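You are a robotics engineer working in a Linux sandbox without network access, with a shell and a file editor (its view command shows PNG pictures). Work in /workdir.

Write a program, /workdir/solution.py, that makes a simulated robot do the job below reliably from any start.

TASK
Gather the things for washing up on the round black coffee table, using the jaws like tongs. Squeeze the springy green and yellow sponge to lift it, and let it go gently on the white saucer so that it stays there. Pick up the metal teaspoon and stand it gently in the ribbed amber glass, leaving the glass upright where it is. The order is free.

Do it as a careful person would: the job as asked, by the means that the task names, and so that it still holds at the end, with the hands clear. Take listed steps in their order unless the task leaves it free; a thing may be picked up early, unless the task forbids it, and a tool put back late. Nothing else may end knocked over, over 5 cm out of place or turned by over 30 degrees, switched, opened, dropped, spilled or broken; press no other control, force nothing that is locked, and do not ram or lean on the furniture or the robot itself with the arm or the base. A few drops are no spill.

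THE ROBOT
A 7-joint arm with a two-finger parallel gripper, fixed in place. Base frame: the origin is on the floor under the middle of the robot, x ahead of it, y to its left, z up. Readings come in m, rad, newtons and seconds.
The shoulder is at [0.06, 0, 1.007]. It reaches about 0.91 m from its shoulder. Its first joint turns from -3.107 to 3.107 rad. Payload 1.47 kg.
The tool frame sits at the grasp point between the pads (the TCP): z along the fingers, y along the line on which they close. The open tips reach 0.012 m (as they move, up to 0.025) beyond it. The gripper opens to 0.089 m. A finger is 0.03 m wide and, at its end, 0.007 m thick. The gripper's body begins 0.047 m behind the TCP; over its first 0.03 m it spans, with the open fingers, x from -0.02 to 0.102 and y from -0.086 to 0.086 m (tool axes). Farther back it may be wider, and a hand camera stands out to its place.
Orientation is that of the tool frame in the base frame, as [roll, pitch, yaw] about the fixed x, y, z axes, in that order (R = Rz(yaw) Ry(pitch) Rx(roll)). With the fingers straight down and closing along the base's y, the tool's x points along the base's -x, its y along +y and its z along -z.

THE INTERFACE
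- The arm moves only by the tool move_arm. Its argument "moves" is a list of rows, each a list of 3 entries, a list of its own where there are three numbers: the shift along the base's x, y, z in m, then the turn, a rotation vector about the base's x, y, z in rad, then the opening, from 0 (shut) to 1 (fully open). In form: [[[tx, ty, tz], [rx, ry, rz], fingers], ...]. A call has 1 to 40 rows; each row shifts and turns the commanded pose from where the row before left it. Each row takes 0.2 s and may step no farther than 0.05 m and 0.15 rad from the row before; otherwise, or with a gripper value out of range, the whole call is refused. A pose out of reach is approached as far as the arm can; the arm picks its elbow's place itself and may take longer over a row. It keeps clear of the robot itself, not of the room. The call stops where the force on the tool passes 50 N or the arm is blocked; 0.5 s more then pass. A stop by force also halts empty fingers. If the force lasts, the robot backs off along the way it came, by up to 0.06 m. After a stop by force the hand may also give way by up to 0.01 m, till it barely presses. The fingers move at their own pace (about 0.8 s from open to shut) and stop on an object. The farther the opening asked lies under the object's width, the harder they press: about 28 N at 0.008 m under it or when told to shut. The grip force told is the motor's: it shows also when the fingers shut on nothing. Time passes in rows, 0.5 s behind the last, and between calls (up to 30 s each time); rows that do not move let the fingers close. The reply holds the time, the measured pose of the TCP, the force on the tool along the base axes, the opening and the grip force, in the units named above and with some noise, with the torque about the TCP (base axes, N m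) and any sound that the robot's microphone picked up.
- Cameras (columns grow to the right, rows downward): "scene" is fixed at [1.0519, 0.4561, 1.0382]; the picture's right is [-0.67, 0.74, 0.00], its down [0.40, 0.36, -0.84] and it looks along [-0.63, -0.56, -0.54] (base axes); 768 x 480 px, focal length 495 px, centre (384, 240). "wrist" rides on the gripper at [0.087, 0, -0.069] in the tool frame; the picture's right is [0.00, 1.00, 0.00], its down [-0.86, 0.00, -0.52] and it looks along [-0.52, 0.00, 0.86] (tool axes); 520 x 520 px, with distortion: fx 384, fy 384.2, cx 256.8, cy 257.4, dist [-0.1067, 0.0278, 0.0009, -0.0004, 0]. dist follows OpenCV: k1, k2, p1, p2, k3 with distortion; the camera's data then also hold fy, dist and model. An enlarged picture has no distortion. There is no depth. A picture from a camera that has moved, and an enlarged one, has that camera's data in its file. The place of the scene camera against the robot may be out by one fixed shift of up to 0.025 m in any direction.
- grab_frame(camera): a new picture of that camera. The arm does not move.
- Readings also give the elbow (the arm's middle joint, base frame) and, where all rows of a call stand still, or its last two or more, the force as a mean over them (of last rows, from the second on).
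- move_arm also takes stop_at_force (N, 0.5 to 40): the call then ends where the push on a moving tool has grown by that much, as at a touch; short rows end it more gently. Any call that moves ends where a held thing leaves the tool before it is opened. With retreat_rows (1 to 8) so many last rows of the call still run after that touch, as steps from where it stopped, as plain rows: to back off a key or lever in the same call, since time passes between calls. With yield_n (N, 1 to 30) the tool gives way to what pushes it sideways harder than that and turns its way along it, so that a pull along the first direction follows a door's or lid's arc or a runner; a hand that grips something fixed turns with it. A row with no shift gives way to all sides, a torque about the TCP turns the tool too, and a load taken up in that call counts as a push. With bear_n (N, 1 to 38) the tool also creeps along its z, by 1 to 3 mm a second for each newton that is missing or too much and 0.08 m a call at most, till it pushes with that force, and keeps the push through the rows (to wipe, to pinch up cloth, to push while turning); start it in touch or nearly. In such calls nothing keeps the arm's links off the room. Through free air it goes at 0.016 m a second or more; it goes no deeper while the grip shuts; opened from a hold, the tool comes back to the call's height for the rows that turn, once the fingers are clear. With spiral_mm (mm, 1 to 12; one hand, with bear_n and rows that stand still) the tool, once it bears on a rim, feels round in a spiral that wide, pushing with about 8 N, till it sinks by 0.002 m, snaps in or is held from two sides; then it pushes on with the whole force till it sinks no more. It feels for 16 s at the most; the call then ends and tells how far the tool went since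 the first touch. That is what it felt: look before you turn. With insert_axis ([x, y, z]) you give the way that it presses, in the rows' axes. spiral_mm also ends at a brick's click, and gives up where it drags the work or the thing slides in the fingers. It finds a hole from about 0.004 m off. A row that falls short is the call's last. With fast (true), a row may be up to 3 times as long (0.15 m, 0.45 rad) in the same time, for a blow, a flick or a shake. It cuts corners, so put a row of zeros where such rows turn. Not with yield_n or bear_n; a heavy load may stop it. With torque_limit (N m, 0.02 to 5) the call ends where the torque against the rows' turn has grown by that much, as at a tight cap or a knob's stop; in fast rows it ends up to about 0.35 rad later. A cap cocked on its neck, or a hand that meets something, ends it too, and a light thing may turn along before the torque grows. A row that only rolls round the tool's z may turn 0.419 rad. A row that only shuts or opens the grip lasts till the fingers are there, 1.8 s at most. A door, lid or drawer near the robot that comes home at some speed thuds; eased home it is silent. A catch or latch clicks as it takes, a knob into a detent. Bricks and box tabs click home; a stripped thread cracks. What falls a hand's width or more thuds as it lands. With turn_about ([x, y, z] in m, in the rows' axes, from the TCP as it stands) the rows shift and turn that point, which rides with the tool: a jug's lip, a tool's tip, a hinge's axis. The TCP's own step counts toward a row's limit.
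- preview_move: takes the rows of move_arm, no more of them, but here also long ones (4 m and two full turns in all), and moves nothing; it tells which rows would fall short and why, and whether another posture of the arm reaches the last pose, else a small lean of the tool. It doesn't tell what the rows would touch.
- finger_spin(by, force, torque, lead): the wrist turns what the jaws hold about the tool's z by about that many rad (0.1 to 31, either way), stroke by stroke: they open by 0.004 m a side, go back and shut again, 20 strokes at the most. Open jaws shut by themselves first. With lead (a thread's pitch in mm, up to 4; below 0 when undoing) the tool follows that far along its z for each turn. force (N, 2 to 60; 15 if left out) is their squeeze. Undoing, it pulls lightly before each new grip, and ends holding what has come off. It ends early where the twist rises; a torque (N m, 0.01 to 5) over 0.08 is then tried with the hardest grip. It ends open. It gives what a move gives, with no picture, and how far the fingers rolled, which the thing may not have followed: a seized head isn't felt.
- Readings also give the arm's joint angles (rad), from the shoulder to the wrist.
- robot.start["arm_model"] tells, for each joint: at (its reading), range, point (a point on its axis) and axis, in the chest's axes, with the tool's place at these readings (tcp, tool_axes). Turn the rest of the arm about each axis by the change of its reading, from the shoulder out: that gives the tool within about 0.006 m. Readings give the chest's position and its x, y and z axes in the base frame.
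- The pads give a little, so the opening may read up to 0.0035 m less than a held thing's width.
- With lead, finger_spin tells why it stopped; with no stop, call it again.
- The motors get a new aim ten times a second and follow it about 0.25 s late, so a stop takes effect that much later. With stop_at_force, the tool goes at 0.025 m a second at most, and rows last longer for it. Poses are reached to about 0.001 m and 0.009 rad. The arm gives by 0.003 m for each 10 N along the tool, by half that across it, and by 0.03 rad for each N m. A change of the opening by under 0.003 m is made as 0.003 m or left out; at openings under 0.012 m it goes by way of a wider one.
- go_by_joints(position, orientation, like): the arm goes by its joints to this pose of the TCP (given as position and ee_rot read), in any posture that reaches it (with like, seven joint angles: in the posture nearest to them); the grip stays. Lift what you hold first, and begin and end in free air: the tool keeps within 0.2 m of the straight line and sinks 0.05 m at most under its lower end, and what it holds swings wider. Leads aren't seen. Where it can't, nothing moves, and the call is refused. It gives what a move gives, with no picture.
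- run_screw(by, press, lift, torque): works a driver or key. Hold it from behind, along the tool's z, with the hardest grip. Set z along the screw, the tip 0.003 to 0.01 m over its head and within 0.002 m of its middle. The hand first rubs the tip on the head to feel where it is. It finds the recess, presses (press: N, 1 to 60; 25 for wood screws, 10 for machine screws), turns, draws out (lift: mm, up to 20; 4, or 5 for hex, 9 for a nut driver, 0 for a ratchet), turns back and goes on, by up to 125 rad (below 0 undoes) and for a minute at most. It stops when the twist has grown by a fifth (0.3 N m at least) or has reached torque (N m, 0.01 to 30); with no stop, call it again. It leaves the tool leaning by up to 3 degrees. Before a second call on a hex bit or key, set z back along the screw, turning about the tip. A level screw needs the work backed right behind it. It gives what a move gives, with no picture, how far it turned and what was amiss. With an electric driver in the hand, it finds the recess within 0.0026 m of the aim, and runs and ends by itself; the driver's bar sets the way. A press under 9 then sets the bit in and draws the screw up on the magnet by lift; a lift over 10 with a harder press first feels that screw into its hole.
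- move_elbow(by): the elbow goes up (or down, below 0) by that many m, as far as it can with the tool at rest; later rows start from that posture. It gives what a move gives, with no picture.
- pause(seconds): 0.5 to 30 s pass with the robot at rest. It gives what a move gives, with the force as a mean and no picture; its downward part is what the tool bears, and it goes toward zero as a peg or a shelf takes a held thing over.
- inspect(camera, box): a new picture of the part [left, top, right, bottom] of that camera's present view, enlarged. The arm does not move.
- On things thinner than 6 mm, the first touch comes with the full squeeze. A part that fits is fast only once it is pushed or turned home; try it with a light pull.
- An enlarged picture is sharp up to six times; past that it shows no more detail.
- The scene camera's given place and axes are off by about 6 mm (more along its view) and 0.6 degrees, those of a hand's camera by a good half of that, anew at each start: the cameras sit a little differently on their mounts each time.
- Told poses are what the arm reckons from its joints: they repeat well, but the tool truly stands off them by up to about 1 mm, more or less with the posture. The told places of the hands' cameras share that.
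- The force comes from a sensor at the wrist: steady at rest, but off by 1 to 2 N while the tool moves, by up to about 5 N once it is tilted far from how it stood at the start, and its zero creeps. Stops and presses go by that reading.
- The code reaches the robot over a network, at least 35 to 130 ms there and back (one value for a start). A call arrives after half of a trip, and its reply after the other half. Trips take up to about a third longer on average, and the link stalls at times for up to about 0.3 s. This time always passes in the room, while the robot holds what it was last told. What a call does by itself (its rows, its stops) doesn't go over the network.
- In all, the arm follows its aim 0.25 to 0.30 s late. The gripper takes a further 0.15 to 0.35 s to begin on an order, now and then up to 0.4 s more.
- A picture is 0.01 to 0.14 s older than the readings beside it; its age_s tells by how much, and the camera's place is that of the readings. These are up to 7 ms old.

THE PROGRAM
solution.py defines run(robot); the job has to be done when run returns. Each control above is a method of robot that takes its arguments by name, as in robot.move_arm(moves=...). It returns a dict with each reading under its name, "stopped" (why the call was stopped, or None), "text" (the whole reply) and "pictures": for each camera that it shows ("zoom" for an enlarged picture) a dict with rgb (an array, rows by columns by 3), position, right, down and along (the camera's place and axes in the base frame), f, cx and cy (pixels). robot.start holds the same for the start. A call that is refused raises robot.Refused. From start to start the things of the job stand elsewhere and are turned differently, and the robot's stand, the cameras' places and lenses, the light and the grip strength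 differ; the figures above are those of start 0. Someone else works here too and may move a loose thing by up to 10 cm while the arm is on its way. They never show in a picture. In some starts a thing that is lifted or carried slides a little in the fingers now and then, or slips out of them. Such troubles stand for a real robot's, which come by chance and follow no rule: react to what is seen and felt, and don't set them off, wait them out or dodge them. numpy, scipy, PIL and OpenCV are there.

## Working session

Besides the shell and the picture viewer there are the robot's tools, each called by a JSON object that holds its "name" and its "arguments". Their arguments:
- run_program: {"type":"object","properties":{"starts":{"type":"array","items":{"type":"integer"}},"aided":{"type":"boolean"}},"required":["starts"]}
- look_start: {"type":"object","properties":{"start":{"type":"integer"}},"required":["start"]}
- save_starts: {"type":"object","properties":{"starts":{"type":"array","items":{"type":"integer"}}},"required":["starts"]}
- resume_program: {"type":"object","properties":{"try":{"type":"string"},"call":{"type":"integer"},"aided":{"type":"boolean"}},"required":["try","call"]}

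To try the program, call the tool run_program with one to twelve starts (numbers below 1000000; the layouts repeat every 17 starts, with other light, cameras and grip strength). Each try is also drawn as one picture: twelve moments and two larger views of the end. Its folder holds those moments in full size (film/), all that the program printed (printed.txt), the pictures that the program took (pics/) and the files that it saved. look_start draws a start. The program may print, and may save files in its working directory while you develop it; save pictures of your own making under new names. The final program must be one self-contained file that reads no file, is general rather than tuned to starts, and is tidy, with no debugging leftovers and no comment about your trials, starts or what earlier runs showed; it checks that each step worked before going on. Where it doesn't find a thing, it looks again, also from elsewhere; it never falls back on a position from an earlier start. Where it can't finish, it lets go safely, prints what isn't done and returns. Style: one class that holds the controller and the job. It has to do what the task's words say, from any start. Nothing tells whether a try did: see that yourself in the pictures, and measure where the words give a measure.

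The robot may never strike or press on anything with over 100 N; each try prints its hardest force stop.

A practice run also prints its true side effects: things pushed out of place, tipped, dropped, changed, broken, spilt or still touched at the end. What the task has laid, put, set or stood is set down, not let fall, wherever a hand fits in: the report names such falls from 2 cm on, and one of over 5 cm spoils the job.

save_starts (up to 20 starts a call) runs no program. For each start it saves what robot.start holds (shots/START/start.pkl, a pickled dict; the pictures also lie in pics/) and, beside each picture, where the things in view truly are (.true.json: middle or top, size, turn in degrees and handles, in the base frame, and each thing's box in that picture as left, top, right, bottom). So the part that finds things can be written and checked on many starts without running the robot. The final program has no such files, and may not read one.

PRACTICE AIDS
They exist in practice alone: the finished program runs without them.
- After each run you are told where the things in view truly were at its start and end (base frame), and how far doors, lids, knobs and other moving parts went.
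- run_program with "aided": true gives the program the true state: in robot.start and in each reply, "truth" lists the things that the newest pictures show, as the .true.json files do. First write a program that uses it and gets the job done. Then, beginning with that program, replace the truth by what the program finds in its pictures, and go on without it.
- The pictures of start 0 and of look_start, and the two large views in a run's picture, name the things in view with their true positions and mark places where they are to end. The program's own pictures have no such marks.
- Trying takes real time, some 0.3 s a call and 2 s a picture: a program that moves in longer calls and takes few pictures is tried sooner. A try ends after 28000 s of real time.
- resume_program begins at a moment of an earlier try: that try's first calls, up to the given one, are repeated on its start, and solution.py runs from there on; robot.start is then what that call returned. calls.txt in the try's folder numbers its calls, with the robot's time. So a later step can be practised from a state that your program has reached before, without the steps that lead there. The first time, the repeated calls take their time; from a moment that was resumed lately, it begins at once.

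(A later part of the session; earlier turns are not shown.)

View /tmp/sheet0.png

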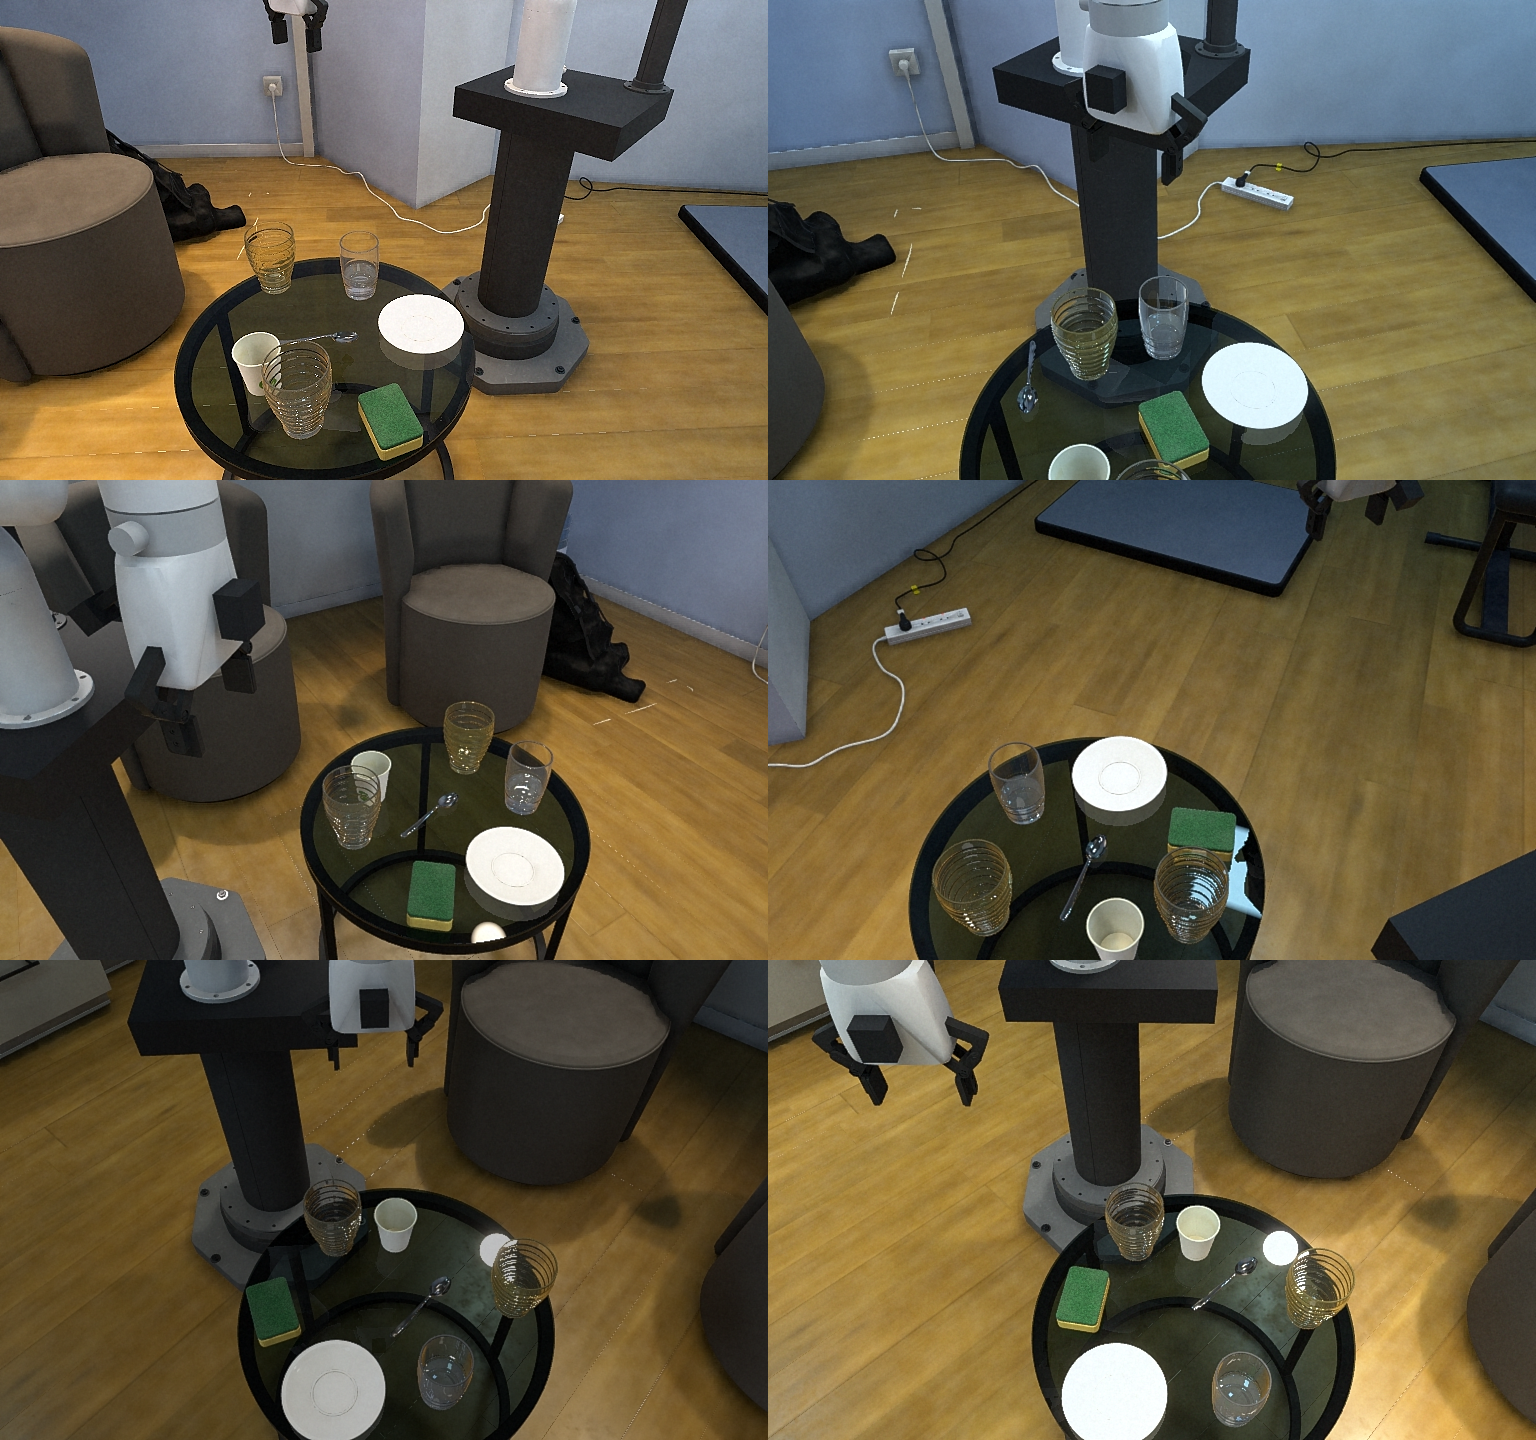

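View /tmp/sheet6.png

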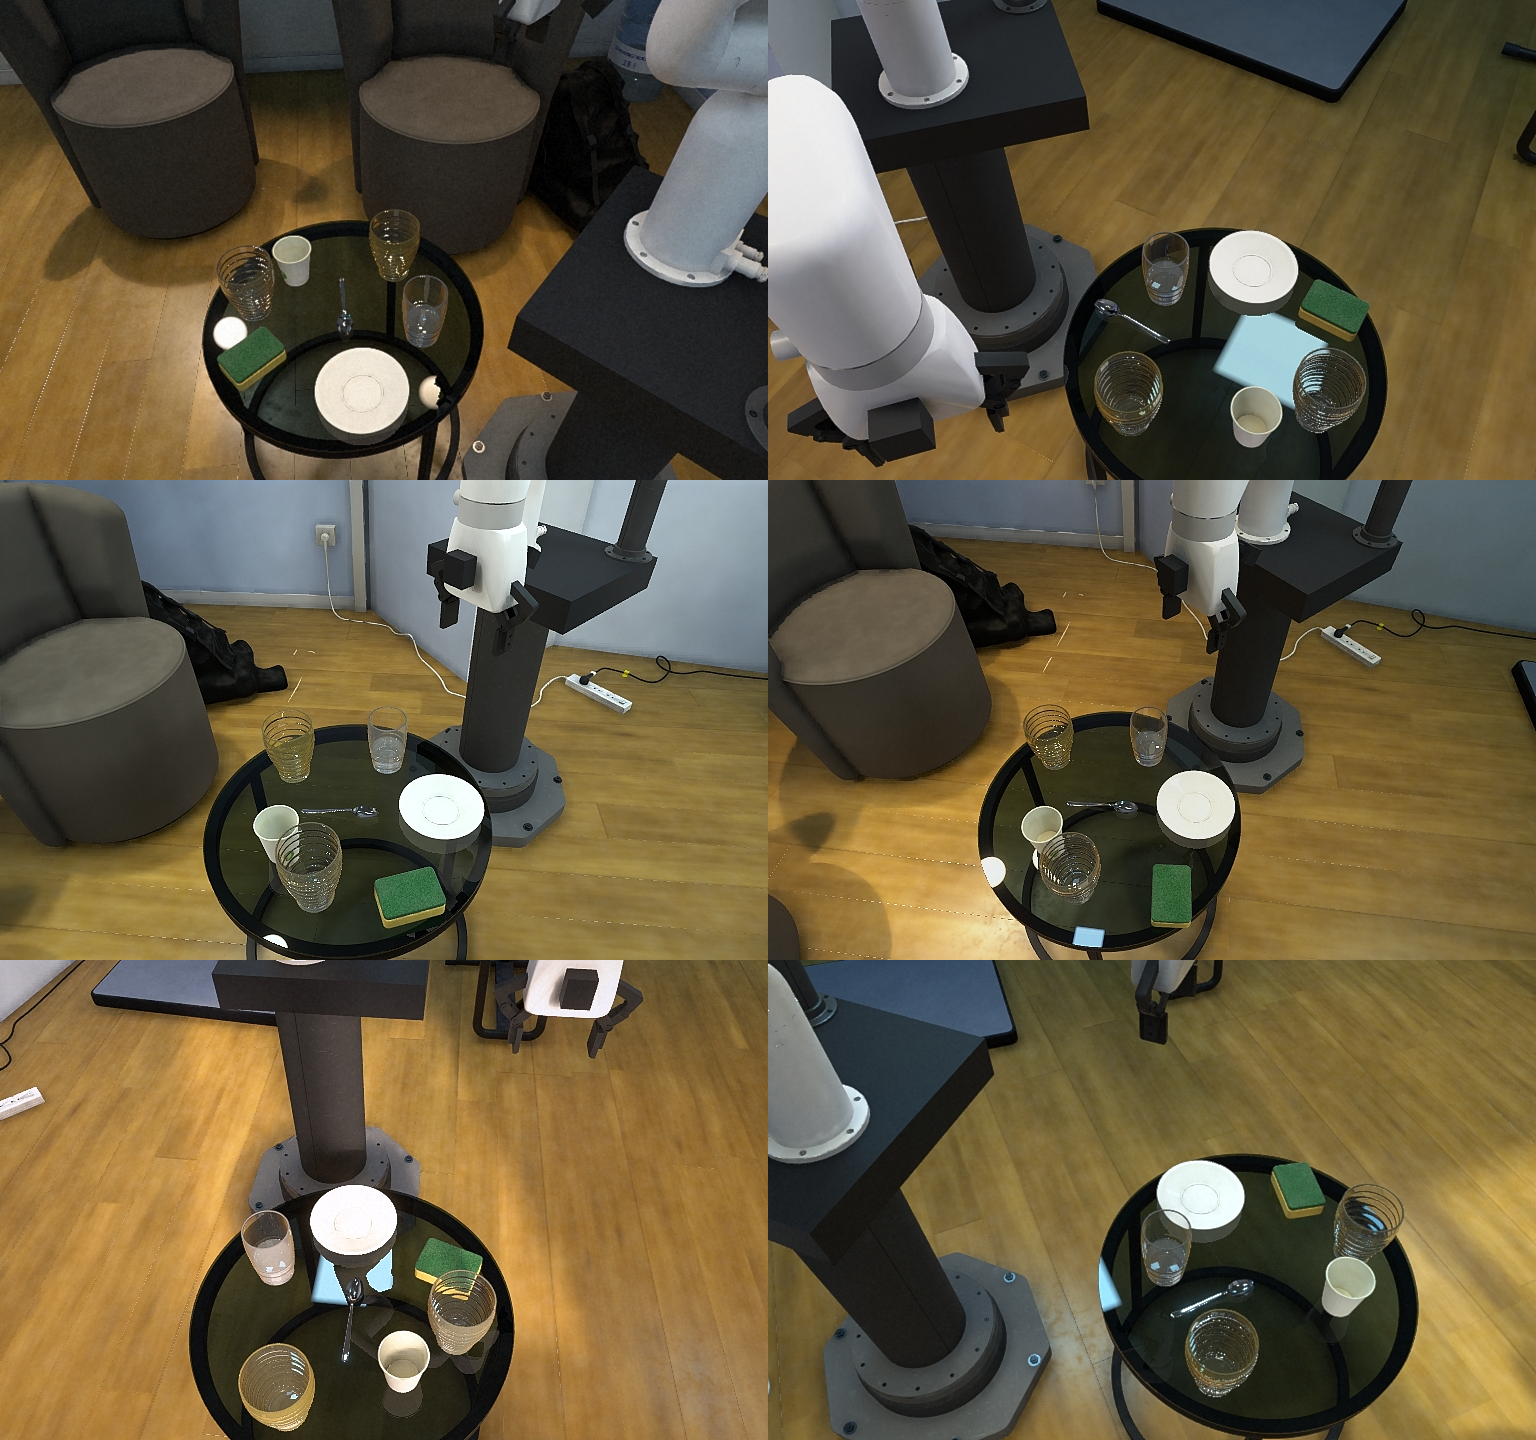

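View /tmp/sheet12.png

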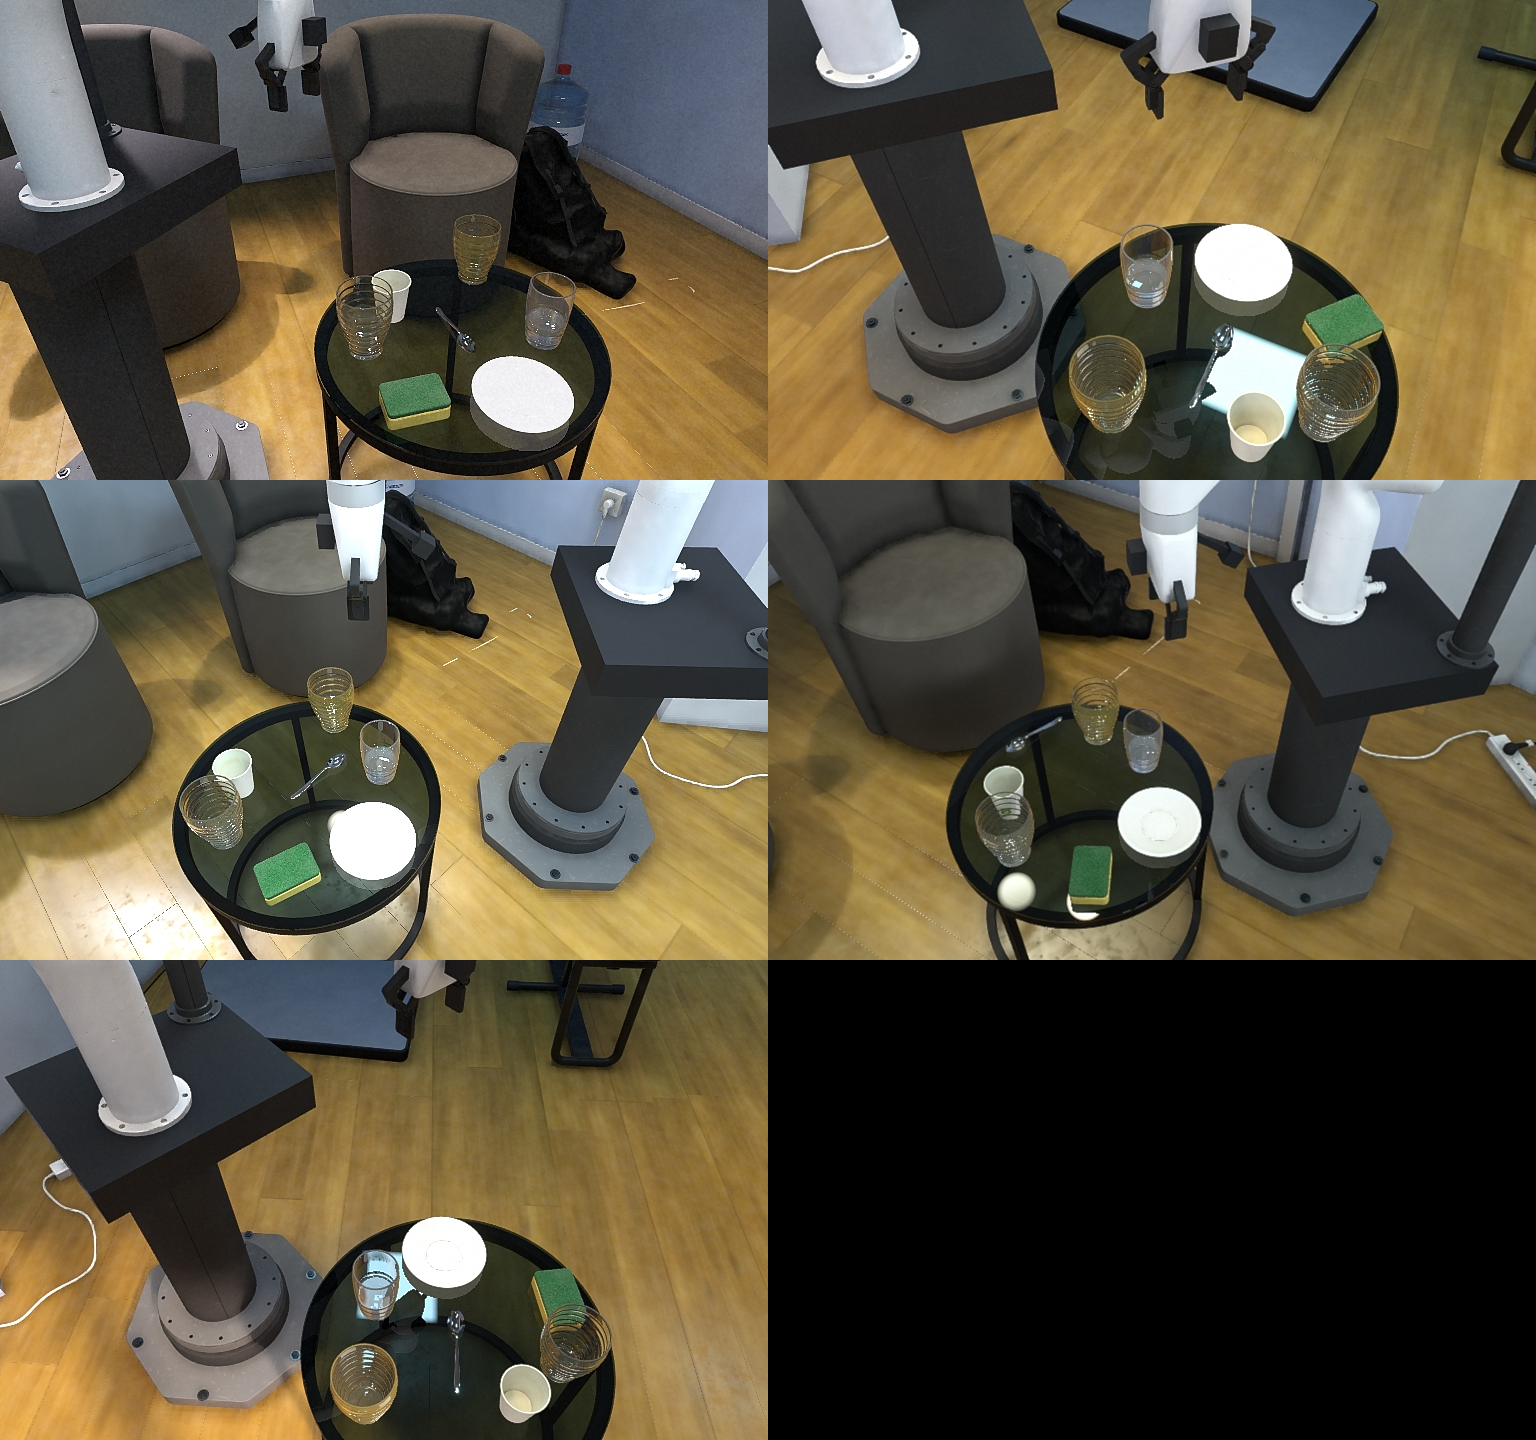

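```bash
cd /workdir; cat > solution.py <<'E'
import numpy as np, time, pickle
from scipy.spatial.transform import Rotation as Rot
def run(robot):
    st={'r':robot.start,'g':1.0}
    def pose():
        r=st['r']; return np.array(r['position']),Rot.from_euler('xyz',r['ee_rot'])
    def go(p,R,g=None,**k):
        if g is not None: st['g']=g
        p0,R0=pose(); d=np.array(p)-p0; w=(R*R0.inv()).as_rotvec()
        n=int(max(1,np.ceil(np.linalg.norm(d)/0.04),np.ceil(np.linalg.norm(w)/0.12)))
        t=time.time()
        st['r']=robot.move_arm(moves=[[list(d/n),list(w/n),st['g']]]*n,**k)
        print('--- move',p,round(time.time()-t,2),list(st['r'].keys()),list(st['r'].get('pictures',{}).keys()));print(st['r']['text'])
    def ori(yaw,pitch): return Rot.from_euler('z',yaw,degrees=True)*Rot.from_euler('y',pitch,degrees=True)*Rot.from_euler('y',180,degrees=True)
    print(robot.start.get('truth'))
    print([a for a in dir(robot) if not a.startswith('__')])
    go([0.5,0,0.8],ori(0,15))
    r=robot.grab_frame(camera='wrist'); print(r['text'],r.keys(),r.get('truth'))
    r=robot.inspect(camera='wrist',box=[130,130,390,390]); print(r['text'],{k:(v if k!='rgb' else v.shape) for k,v in r['pictures']['zoom'].items()})
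    r=robot.preview_move(moves=[[[0.2,0.4,-0.36],[0,-0.26,0],1.0]]); print(r)
    r=robot.preview_move(moves=[[[0.1,0.,-0.1],[0,-0.26,0],1.0]]); print(r)
    go([0.62,0,0.65],ori(0,0))
    r=robot.grab_frame(camera='wrist')
    r=robot.inspect(camera='wrist',box=[100,0,360,260])
    go([0.62,0,0.65],ori(0,0),0.0)
    r=robot.pause(seconds=1);print(r['text'])
    r=robot.grab_frame(camera='wrist')
    r=robot.grab_frame(camera='scene')
    r=robot.inspect(camera='scene',box=[200,0,500,300]); print(r['text'],{k:(v if k!='rgb' else v.shape) for k,v in r['pictures']['zoom'].items()})
    r=robot.inspect(camera='scene',box=[260,300,380,375])
E
```

```text
(no output)
```

{"name": "run_program", "arguments": {"starts": [0], "aided": true}}

```text
start 0: the program ran to its end; ended at 8 s after 14 calls; force stops 0; side effects: none; picture: runs/002_start0/film.png
truly, at the start (base frame, m): sponge middle [0.698, 0.165, 0.441]; saucer middle [0.512, 0.074, 0.435], turned 45.0 degrees; teaspoon middle [0.653, -0.039, 0.432], turned 135.0 degrees; used amber glass middle [0.605, -0.218, 0.486], turned -144.0 degrees; used clear glass middle [0.506, -0.081, 0.484], turned 45.0 degrees
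truly, at the end (base frame, m): sponge middle [0.698, 0.165, 0.441]; saucer middle [0.512, 0.074, 0.435], turned 45.0 degrees; teaspoon middle [0.653, -0.039, 0.432], turned 135.0 degrees; used amber glass middle [0.605, -0.218, 0.486], turned -144.0 degrees; used clear glass middle [0.506, -0.081, 0.484], turned 45.0 degrees; used smoked glass middle [0.776, 0.066, 0.486], turned 45.0 degrees; used paper cup middle [0.773, -0.036, 0.464], turned 165.0 degrees; round coffee table middle [0.641, -0.027, 0.212], turned 45.0 degrees
': 'used clear glass', 'centre': [0.506, -0.081, 0.484], 'size': [0.074, 0.072, 0.118], 'yaw': 45.0, 'tilt': 0, 'foot_top_z': [0.425, 0.543]}, {'name': 'used smoked glass', 'centre': [0.776, 0.066, 0.486], 'size': [0.092, 0.09, 0.122], 'yaw': 45.0, 'tilt': 0, 'foot_top_z': [0.425, 0.547]}, {'name': 'used paper cup', 'centre': [0.773, -0.036, 0.464], 'size': [0.066, 0.065, 0.078], 'yaw': 165.0, 'tilt': 0, 'foot_top_z': [0.425, 0.503]}], 'pictures': {}}
--- move [0.62, 0, 0.65] 1.54 ['stopped', 'text', 't', 'position', 'ee_rot', 'wrist_force', 'moment', 'width', 'gripper_force', 'joint angles', 'elbow', "joints allow a turn about the tool's z of", 'chest position', 'chest axes', 'truth', 'pictures'] []
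t: 4.4
position: [0.6196, 0.0, 0.6508]
ee_rot: [3.14, -0.007, -3.142]
wrist_force: [0.3, -1.2, 0.6]
moment: [0.16, 0.0, 0.01]
width: 0.0887
gripper_force: 0.0
joint angles: [0.25, 0.873, -0.257, 1.785, 0.391, 0.541, 2.882]
elbow: [0.312, 0.051, 1.156]
joints allow a turn about the tool's z of: [0.524, -6.283]
chest position: [0.0002, 0.0, 1.0071]
chest axes: [[1.0, 0.0001, 0.0], [-0.0001, 1.0, 0.0001], [0.0, -0.0001, 1.0]]
--- move [0.62, 0, 0.65] 1.88 ['stopped', 'text', 't', 'position', 'ee_rot', 'wrist_force', 'moment', 'width', 'gripper_force', 'joint angles', 'elbow', "joints allow a turn about the tool's z of", 'chest position', 'chest axes', 'truth', 'pictures'] []
t: 6.2
position: [0.62, 0.0006, 0.6489]
ee_rot: [3.14, -0.002, -3.133]
wrist_force: [-0.1, -0.1, 0.2]
moment: [0.02, -0.03, 0.0]
width: 0.0
gripper_force: 19.5
joint angles: [0.269, 0.88, -0.274, 1.784, 0.422, 0.538, 2.857]
elbow: [0.3129, 0.0549, 1.1549]
joints allow a turn about the tool's z of: [0.524, -6.283]
chest position: [0.0002, 0.0, 1.0071]
chest axes: [[1.0, 0.0, 0.0], [0.0, 1.0, 0.0], [0.0, 0.0, 1.0]]
t: 7.8
position: [0.6196, 0.0001, 0.649]
ee_rot: [3.14, -0.002, -3.135]
wrist_force: [0.0, -0.3, 0.0]
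mean force: [-0.03, -0.35, -0.01]
moment: [0.04, 0.0, 0.0]
width: 0.0
gripper_force: 19.6
joint angles: [0.267, 0.88, -0.274, 1.785, 0.422, 0.536, 2.855]
elbow: [0.3121, 0.0552, 1.1548]
chest position: [0.0002, 0.0, 1.0071]
chest axes: [[1.0, 0.0, 0.0], [0.0, 1.0, 0.0], [0.0, 0.0, 1.0]]
1.60 times; it has an f, cx and cy of its own {'position': array([1.0519, 0.4561, 1.0382]), 'right': array([-0.6675,  0.7446,  0.    ]), 'down': array([ 0.4044,  0.3625, -0.8397]), 'along': array([-0.6252, -0.5604, -0.5431]), 'f': 792.4, 'cx': 438.4, 'cy': 384.0, 'age_s': 0.098, 'rgb': (480, 768, 3)}
```

```bash
cd /workdir; ls -R runs/002_start0; cut -c1-900 runs/002_start0/printed.txt | head -50; cat runs/002_start0/calls.txt
```

```text
runs/002_start0:
calls.txt
film
film.png
pics
printed.txt
solution.py

runs/002_start0/film:
00_0s.png
01_0s.png
02_6s.png
03_6s.png
04_6s.png
05_6s.png
06_8s.png
07_8s.png
08_8s.png
09_8s.png
10_8s.png
11_8s.png

runs/002_start0/pics:
000_scene.json
000_scene.png
000_wrist.json
000_wrist.png
002_wrist.json
002_wrist.png
003_zoom.json
003_zoom.png
007_wrist.json
007_wrist.png
008_zoom.json
008_zoom.png
012_wrist.json
012_wrist.png
013_scene.json
013_scene.png
014_zoom.json
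014_zoom.png
015_zoom.json
015_zoom.png
[{'name': 'sponge', 'centre': [0.698, 0.165, 0.441], 'corners': [[0.69, 0.218, 0.428], [0.652, 0.137, 0.428], [0.706, 0.111, 0.442], [0.744, 0.192, 0.454]], 'top_z': 0.457}, {'name': 'saucer', 'centre': [0.512, 0.074, 0.435], 'size': [0.15, 0.148, 0.02], 'yaw': 45.0, 'tilt': 0, 'foot_top_z': [0.425, 0.445]}, {'name': 'teaspoon', 'centre': [0.653, -0.039, 0.432], 'size': [0.14, 0.029, 0.014], 'yaw': 135.0, 'tilt': 0, 'foot_top_z': [0.425, 0.439], 'handles': [[0.667, -0.053, 0.432]]}, {'name': 'used amber glass', 'centre': [0.605, -0.218, 0.486], 'size': [0.092, 0.09, 0.122], 'yaw': -144.0, 'tilt': 0, 'foot_top_z': [0.425, 0.547]}, {'name': 'used clear glass', 'centre': [0.506, -0.081, 0.484], 'size': [0.074, 0.072, 0.118], 'yaw': 45.0, 'tilt': 0, 'foot_top_z': [0.425, 0.543]}]
['Refused', '_answer', '_n', 'start']
--- move [0.5, 0, 0.8] 2.2 ['stopped', 'text', 't', 'position', 'ee_rot', 'wrist_force', 'moment', 'width', 'gripper_force', 'joint angles', 'elbow', "joints allow a turn about the tool's z of", 'chest position', 'chest axes', 'truth', 'pictures'] []
t: 2.4
position: [0.5008, -0.0007, 0.7998]
ee_rot: [-3.137, -0.257, 3.138]
wrist_force: [0.3, -0.8, 0.3]
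moment: [0.12, 0.0, -0.04]
width: 0.0887
gripper_force: 0.0
joint angles: [0.262, 0.353, -0.274, 2.086, 0.105, 0.977, 3.067]
elbow: [0.207, 0.0251, 1.2649]
joints allow a turn about the tool's z of: [0.0, -6.283]
chest position: [0.0002, -0.0001, 1.0071]
chest axes: [[1.0, 0.0, 0.0], [0.0, 1.0, 0.0001], [0.0, -0.0001, 1.0]]
taken dict_keys(['stopped', 'text', 'taken', 'truth', 'pictures']) [{'name': 'sponge', 'centre': [0.698, 0.165, 0.441], 'corners': [[0.69, 0.218, 0.428], [0.652, 0.137, 0.428], [0.706, 0.111, 0.442], [0.744, 0.192, 0.454]], 'top_z': 0.457}, {'name': 'saucer', 'centre': [0.512, 0.074, 0.435], 'size': [0.15, 0.148, 0.02], 'yaw': 45.0, 'tilt': 0, 'foot_top_z': [0.425, 0.445]}, {'name': 'teaspoon', 'centre': [0.653, -0.039, 0.432], 'size': [0.14, 0.029, 0.014], 'yaw': 135.0, 'tilt': 0, 'foot_top_z': [0.425, 0.439], 'handles': [[0.667, -0.053, 0.432]]}, {'name': 'used amber glass', 'centre': [0.605, -0.218, 0.486], 'size': [0.092, 0.09, 0.122], 'yaw': -144.0, 'tilt': 0, 'foot_top_z': [0.425, 0.547]}, {'name': 'used clear glass', 'centre': [0.506, -0.081, 0.484], 'size': [0.074, 0.072, 0.118], 'yaw': 45.0, 'tilt': 0, 'foot_top_z': [0.425, 0.543]}, {'name': 'used smoked glass', 'centre': [0.776
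1.95 times; it has an f, cx and cy of its own {'position': array([0.4341, 0.    , 0.8876]), 'right': array([ 0.0016,  1.    , -0.0039]), 'down': array([ 9.596e-01, -5.000e-04,  2.815e-01]), 'along': array([ 0.2815, -0.0042, -0.9596]), 'f': 749.2, 'cx': 253.2, 'cy': 254.9, 'age_s': 0.025, 'rgb': (520, 520, 3)}
{'stopped': None, 'text': 'would fall short: row 1 (row 1: joint 7 at its end (1 is at the shoulder); short by 0.199 m and 0.087 rad; no clear posture reaches the last pose from here)', 'would fall short': 'row 1 (row 1: joint 7 at its end (1 is at the shoulder); short by 0.199 m and 0.087 rad; no clear posture reaches the last pose from here)', 'truth': [{'name': 'sponge', 'centre': [0.698, 0.165, 0.441], 'corners': [[0.69, 0.218, 0.428], [0.652, 0.137, 0.428], [0.706, 0.111, 0.442], [0.744, 0.192, 0.454]], 'top_z': 0.457}, {'name': 'saucer', 'centre': [0.512, 0.074, 0.435], 'size': [0.15, 0.148, 0.02], 'yaw': 45.0, 'tilt': 0, 'foot_top_z': [0.425, 0.445]}, {'name': 'teaspoon', 'centre': [0.653, -0.039, 0.432], 'size': [0.14, 0.029, 0.014], 'yaw': 135.0, 'tilt': 0, 'foot_top_z': [0.425, 0.439], 'handles': [[0.667, -0.053, 0.432]]}, {'name': 'used amber glass', 'centre': [0.605, -0.218, 
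{'stopped': None, 'text': 'every row is in reach', 'every row is in reach': '', 'truth': [{'name': 'sponge', 'centre': [0.698, 0.165, 0.441], 'corners': [[0.69, 0.218, 0.428], [0.652, 0.137, 0.428], [0.706, 0.111, 0.442], [0.744, 0.192, 0.454]], 'top_z': 0.457}, {'name': 'saucer', 'centre': [0.512, 0.074, 0.435], 'size': [0.15, 0.148, 0.02], 'yaw': 45.0, 'tilt': 0, 'foot_top_z': [0.425, 0.445]}, {'name': 'teaspoon', 'centre': [0.653, -0.039, 0.432], 'size': [0.14, 0.029, 0.014], 'yaw': 135.0, 'tilt': 0, 'foot_top_z': [0.425, 0.439], 'handles': [[0.667, -0.053, 0.432]]}, {'name': 'used amber glass', 'centre': [0.605, -0.218, 0.486], 'size': [0.092, 0.09, 0.122], 'yaw': -144.0, 'tilt': 0, 'foot_top_z': [0.425, 0.547]}, {'name': 'used clear glass', 'centre': [0.506, -0.081, 0.484], 'size': [0.074, 0.072, 0.118], 'yaw': 45.0, 'tilt': 0, 'foot_top_z': [0.425, 0.543]}, {'name': 'used smoked gl
--- move [0.62, 0, 0.65] 1.54 ['stopped', 'text', 't', 'position', 'ee_rot', 'wrist_force', 'moment', 'width', 'gripper_force', 'joint angles', 'elbow', "joints allow a turn about the tool's z of", 'chest position', 'chest axes', 'truth', 'pictures'] []
t: 4.4
position: [0.6196, 0.0, 0.6508]
ee_rot: [3.14, -0.007, -3.142]
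wrist_force: [0.3, -1.2, 0.6]
moment: [0.16, 0.0, 0.01]
width: 0.0887
gripper_force: 0.0
joint angles: [0.25, 0.873, -0.257, 1.785, 0.391, 0.541, 2.882]
elbow: [0.312, 0.051, 1.156]
joints allow a turn about the tool's z of: [0.524, -6.283]
chest position: [0.0002, 0.0, 1.0071]
chest axes: [[1.0, 0.0001, 0.0], [-0.0001, 1.0, 0.0001], [0.0, -0.0001, 1.0]]
--- move [0.62, 0, 0.65] 1.88 ['stopped', 'text', 't', 'position', 'ee_rot', 'wrist_force', 'moment', 'width', 'gripper_force', 'joint angles', 'elbow', "joints allow a turn about the tool's z of", 'chest position', 'chest axes', 'truth', 'pictures'] []
t: 6.2
position: [0.62, 0.0006, 0.6489]
ee_rot: [3.14, -0.002, -3.133]
wrist_force: [-0.1, -0.1, 0.2]
moment: [0.02, -0.03, 0.0]
width: 0.0
gripper_force: 19.5
joint angles: [0.269, 0.88, -0.274, 1.784, 0.422, 0.538, 2.857]
elbow: [0.3129, 0.0549, 1.1549]
joints allow a turn about the tool's z of: [0.524, -6.283]
chest position: [0.0002, 0.0, 1.0071]
chest axes: [[1.0, 0.0, 0.0], [0.0, 1.0, 0.0], [0.0, 0.0, 1.0]]
t: 7.8
position: [0.6196, 0.0001, 0.649]
ee_rot: [3.14, -0.002, -3.135]
wrist_force: [0.0, -0.3, 0.0]
mean force: [-0.03, -0.35, -0.01]
1 2.4 s move_arm
2 2.5 s grab_frame
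3 2.6 s inspect
4 2.7 s preview_move
5 2.8 s preview_move
6 4.4 s move_arm
7 4.5 s grab_frame
8 4.6 s inspect
9 6.2 s move_arm
10 7.8 s pause
11 7.9 s grab_frame
12 8.0 s grab_frame
13 8.1 s inspect
14 8.2 s inspect
```

View /workdir/runs/002_start0/film.png

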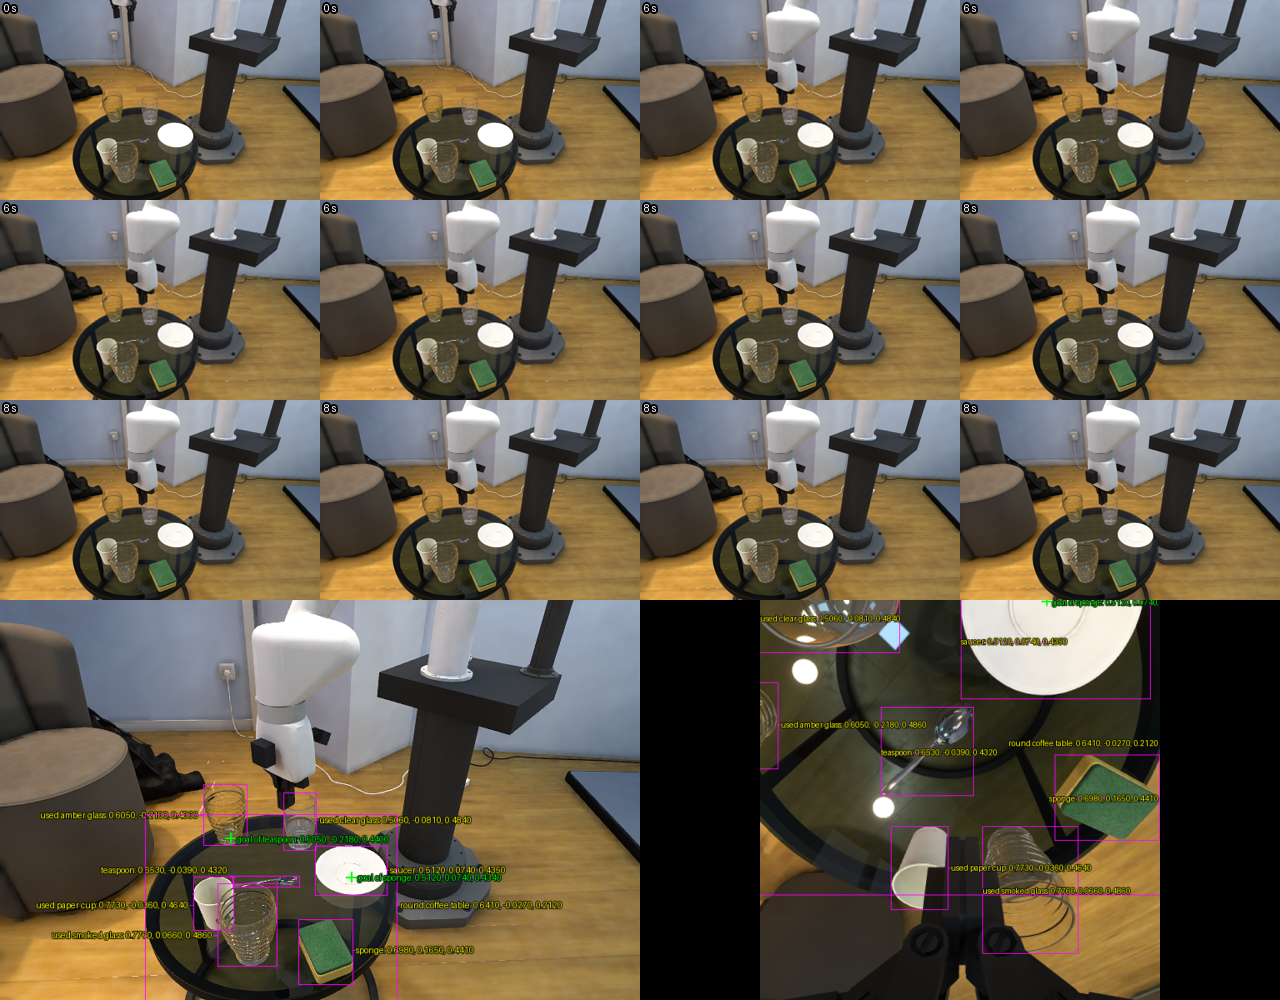

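```bash
cd /workdir; cat > sheet.py <<'E'
import sys
from PIL import Image, ImageDraw
def sheet(files,out,cols=3,scale=1.0,label=True):
    ims=[Image.open(f).convert('RGB') for f in files]
    ims=[i.resize((int(i.width*scale),int(i.height*scale)),Image.LANCZOS) for i in ims]
    w=max(i.width for i in ims);h=max(i.height for i in ims)
    rows=(len(ims)+cols-1)//cols
    S=Image.new('RGB',(w*cols,h*rows))
    for k,i in enumerate(ims):
        if label: ImageDraw.Draw(i).text((3,3),'/'.join(files[k].split('/')[-3:]).replace('pics/',''),fill=(255,255,0))
        S.paste(i,((k%cols)*w,(k//cols)*h))
    S.save(out)
if __name__=='__main__':
    sheet(sys.argv[4:],sys.argv[1],int(sys.argv[2]),float(sys.argv[3]))
E
cd runs/002_start0/pics; python3 /workdir/sheet.py /tmp/a.png 2 1 002_wrist.png 003_zoom.png 007_wrist.png 008_zoom.png 014_zoom.png 015_zoom.png
```

```text
(no output)
```

View /tmp/a.png

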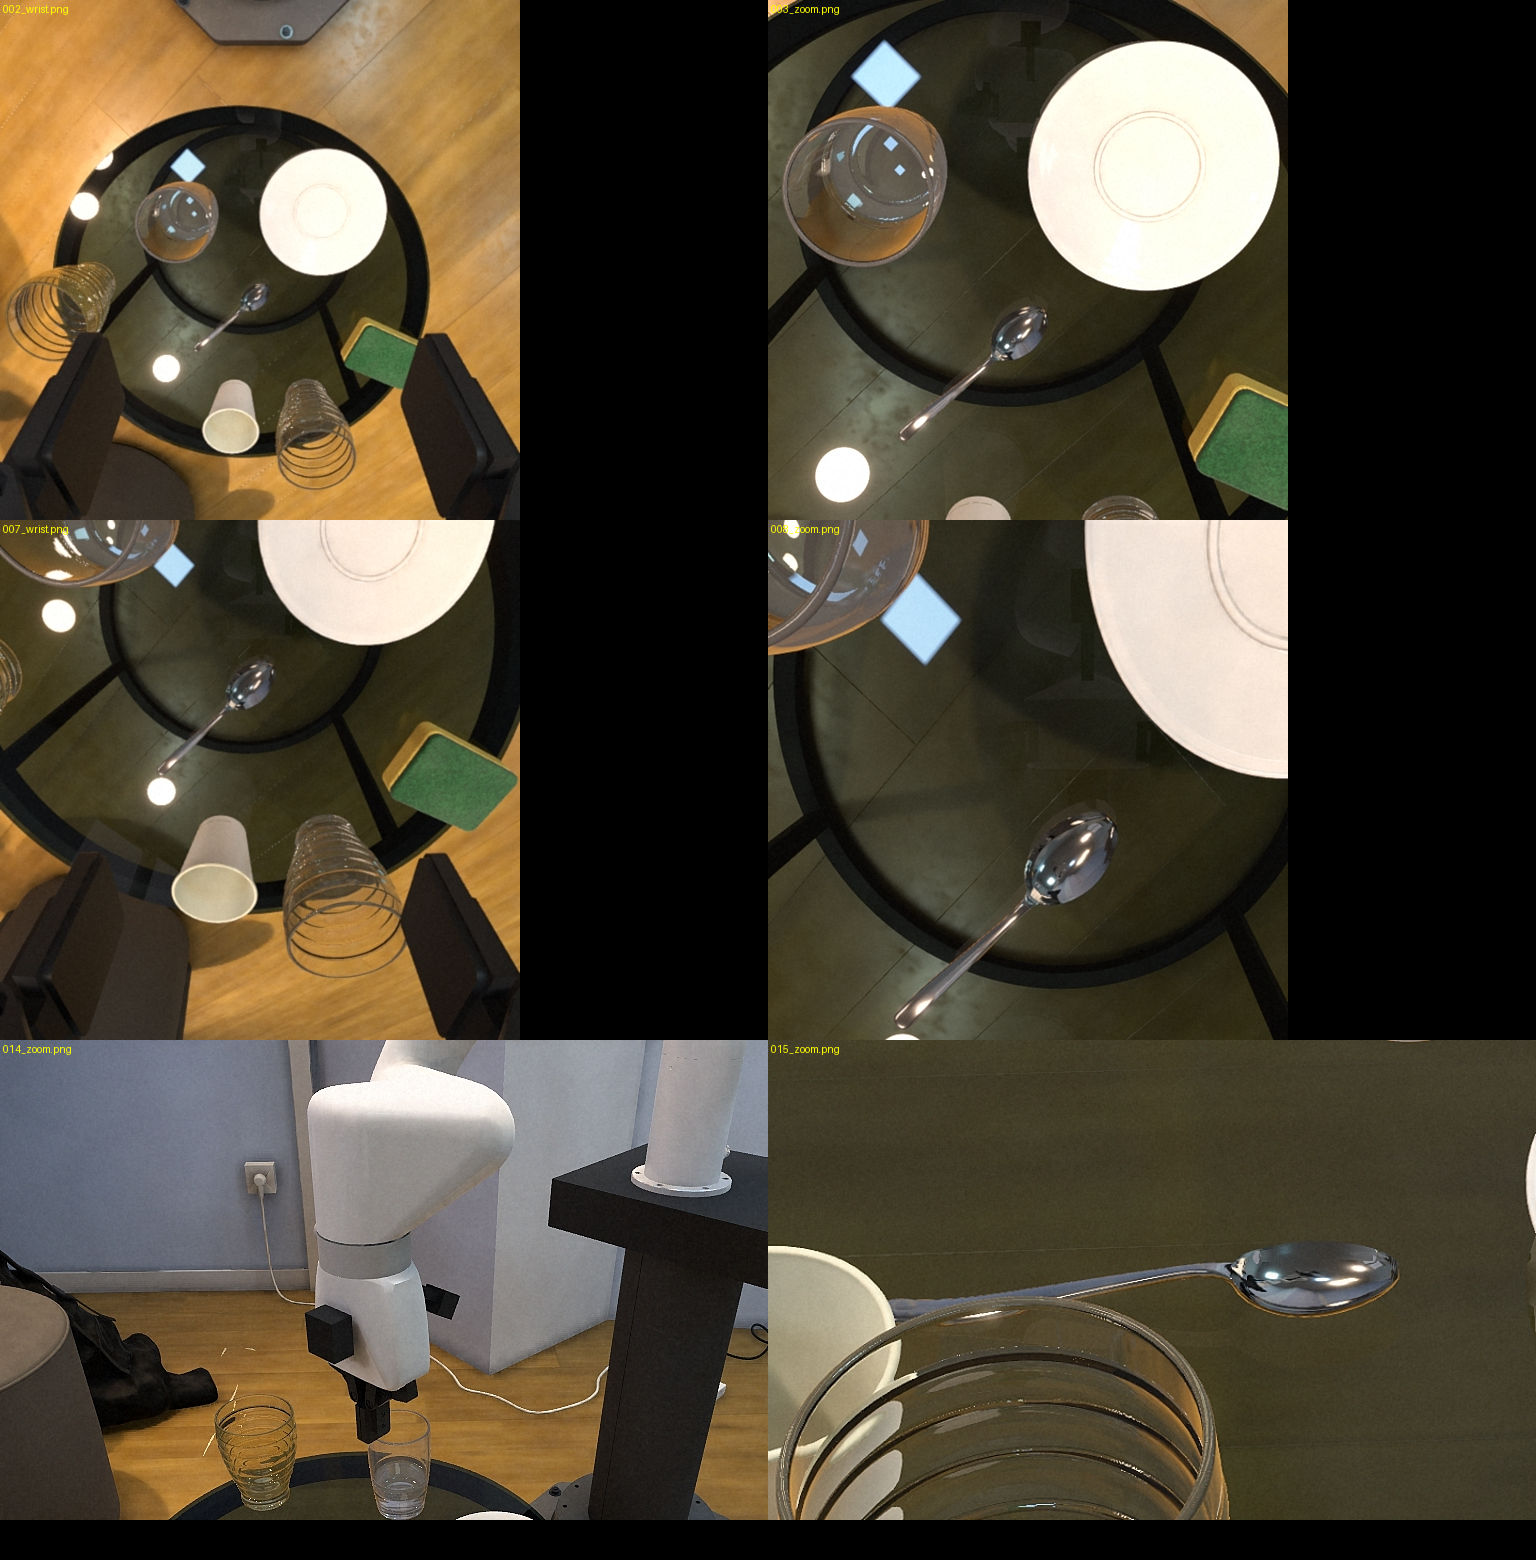

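```bash
cd /workdir; cat > solution.py <<'E'
import numpy as np, time, pickle
from scipy.spatial.transform import Rotation as Rot
def run(robot):
    st={'r':robot.start,'g':1.0}
    log=[]
    def pose():
        r=st['r']; return np.array(r['position']),Rot.from_euler('xyz',r['ee_rot'])
    def go(p,R,g=None,**k):
        if g is not None: st['g']=g
        p0,R0=pose(); d=np.array(p)-p0; w=(R*R0.inv()).as_rotvec()
        n=int(max(1,np.ceil(np.linalg.norm(d)/0.04),np.ceil(np.linalg.norm(w)/0.12)))
        st['r']=robot.move_arm(moves=[[list(d/n),list(w/n),st['g']]]*n+[[[0,0,0],[0,0,0],st['g']]]*3,**k)
        print('move',np.round(p,3),st['r']['position'],st['r']['joint angles'],st['r']['stopped'],st['r']['width'])
    def jo(p,R):
        st['r']=robot.go_by_joints(position=list(p),orientation=list(R.as_euler('xyz')))
        print(st['r']['text'])
    def ori(yaw,pitch): return Rot.from_euler('z',yaw,degrees=True)*Rot.from_euler('y',-pitch,degrees=True)*Rot.from_euler('x',180,degrees=True)
    sc=robot.start['pictures']['scene']
    def proj(c,P):
        d=np.array(P)-c['position']; z=d@c['along']; return np.array([c['cx']+c['f']*(d@c['right'])/z,c['cy']+c['f']*(d@c['down'])/z]),z
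    def zoom(cam,c,P,rad,name):
        u,z=proj(c,P); h=c['f']*rad/z; a=1.6 if cam=='scene' else 1
        H,W=c['rgb'].shape[:2]
        box=[max(0,u[0]-h*a),max(0,u[1]-h),min(W,u[0]+h*a),min(H,u[1]+h)]
        r=robot.inspect(camera=cam,box=[int(b) for b in box])
        log.append((name,r['pictures']['zoom'],st['r']['position'],st['r']['ee_rot'],st['r']['width']))
    p=np.array([0.55,0.0,0.70])
    v=p+[0,0,0.08]-sc['position']; az=np.degrees(np.arctan2(v[1],v[0]))
    jo([0.5,0,0.8],ori(0,0))
    for yaw,nm in ((az+90,'side'),(az+180,'front')):
      for g in (1.0,0.3,0.0):
        go(p,ori(yaw,0),g); go(p,ori(yaw,0),g)
        zoom('scene',sc,p+[0,0,0.07],0.12,nm+str(g))
    go([0.55,0,0.75],ori(0,0),1.0)
    T={t['name']:t for t in robot.start['truth']}
    def lookat(P,az,el,dist,rad,name):
        # camera at direction az (from the target), elevation el
        R=ori(az,31.1-(90-el))
        cam=np.array(P)+dist*np.array([np.cos(np.radians(az))*np.cos(np.radians(el)),np.sin(np.radians(az))*np.cos(np.radians(el)),np.sin(np.radians(el))])
        tcp=cam-R.apply([0.087,0,-0.069])
        go(tcp,R)
        c=robot.grab_frame(camera='wrist')['pictures']['wrist']
        zoom('wrist',c,P,rad,name)
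    sp=T['teaspoon']['centre']
    lookat(sp,45,90,0.3,0.08,'spoon_top')
    lookat(sp,45,70,0.32,0.08,'spoon_70')
    go([0.55,0,0.72],ori(45,0),1.0)
    go([0.55,0,0.72],ori(-45,0),1.0)
    go([0.55,-0.1,0.72],ori(-135,0),1.0)
    lookat(sp,-135,50,0.35,0.08,'spoon_50')
    gl=T['used amber glass']['centre']
    go([0.55,-0.1,0.72],ori(-135,0),1.0)
    lookat(gl,-135,90,0.3,0.07,'glass_top')
    lookat(gl,-160,45,0.3,0.08,'glass_45')
    zoom('scene',sc,gl,0.075,'glass_scene')
    zoom('scene',sc,T['saucer']['centre'],0.06,'saucer_scene')
    zoom('scene',sc,T['sponge']['centre'],0.05,'sponge_scene')
    pickle.dump(log,open('shape.pkl','wb'))
E
```

```text
(no output)
```

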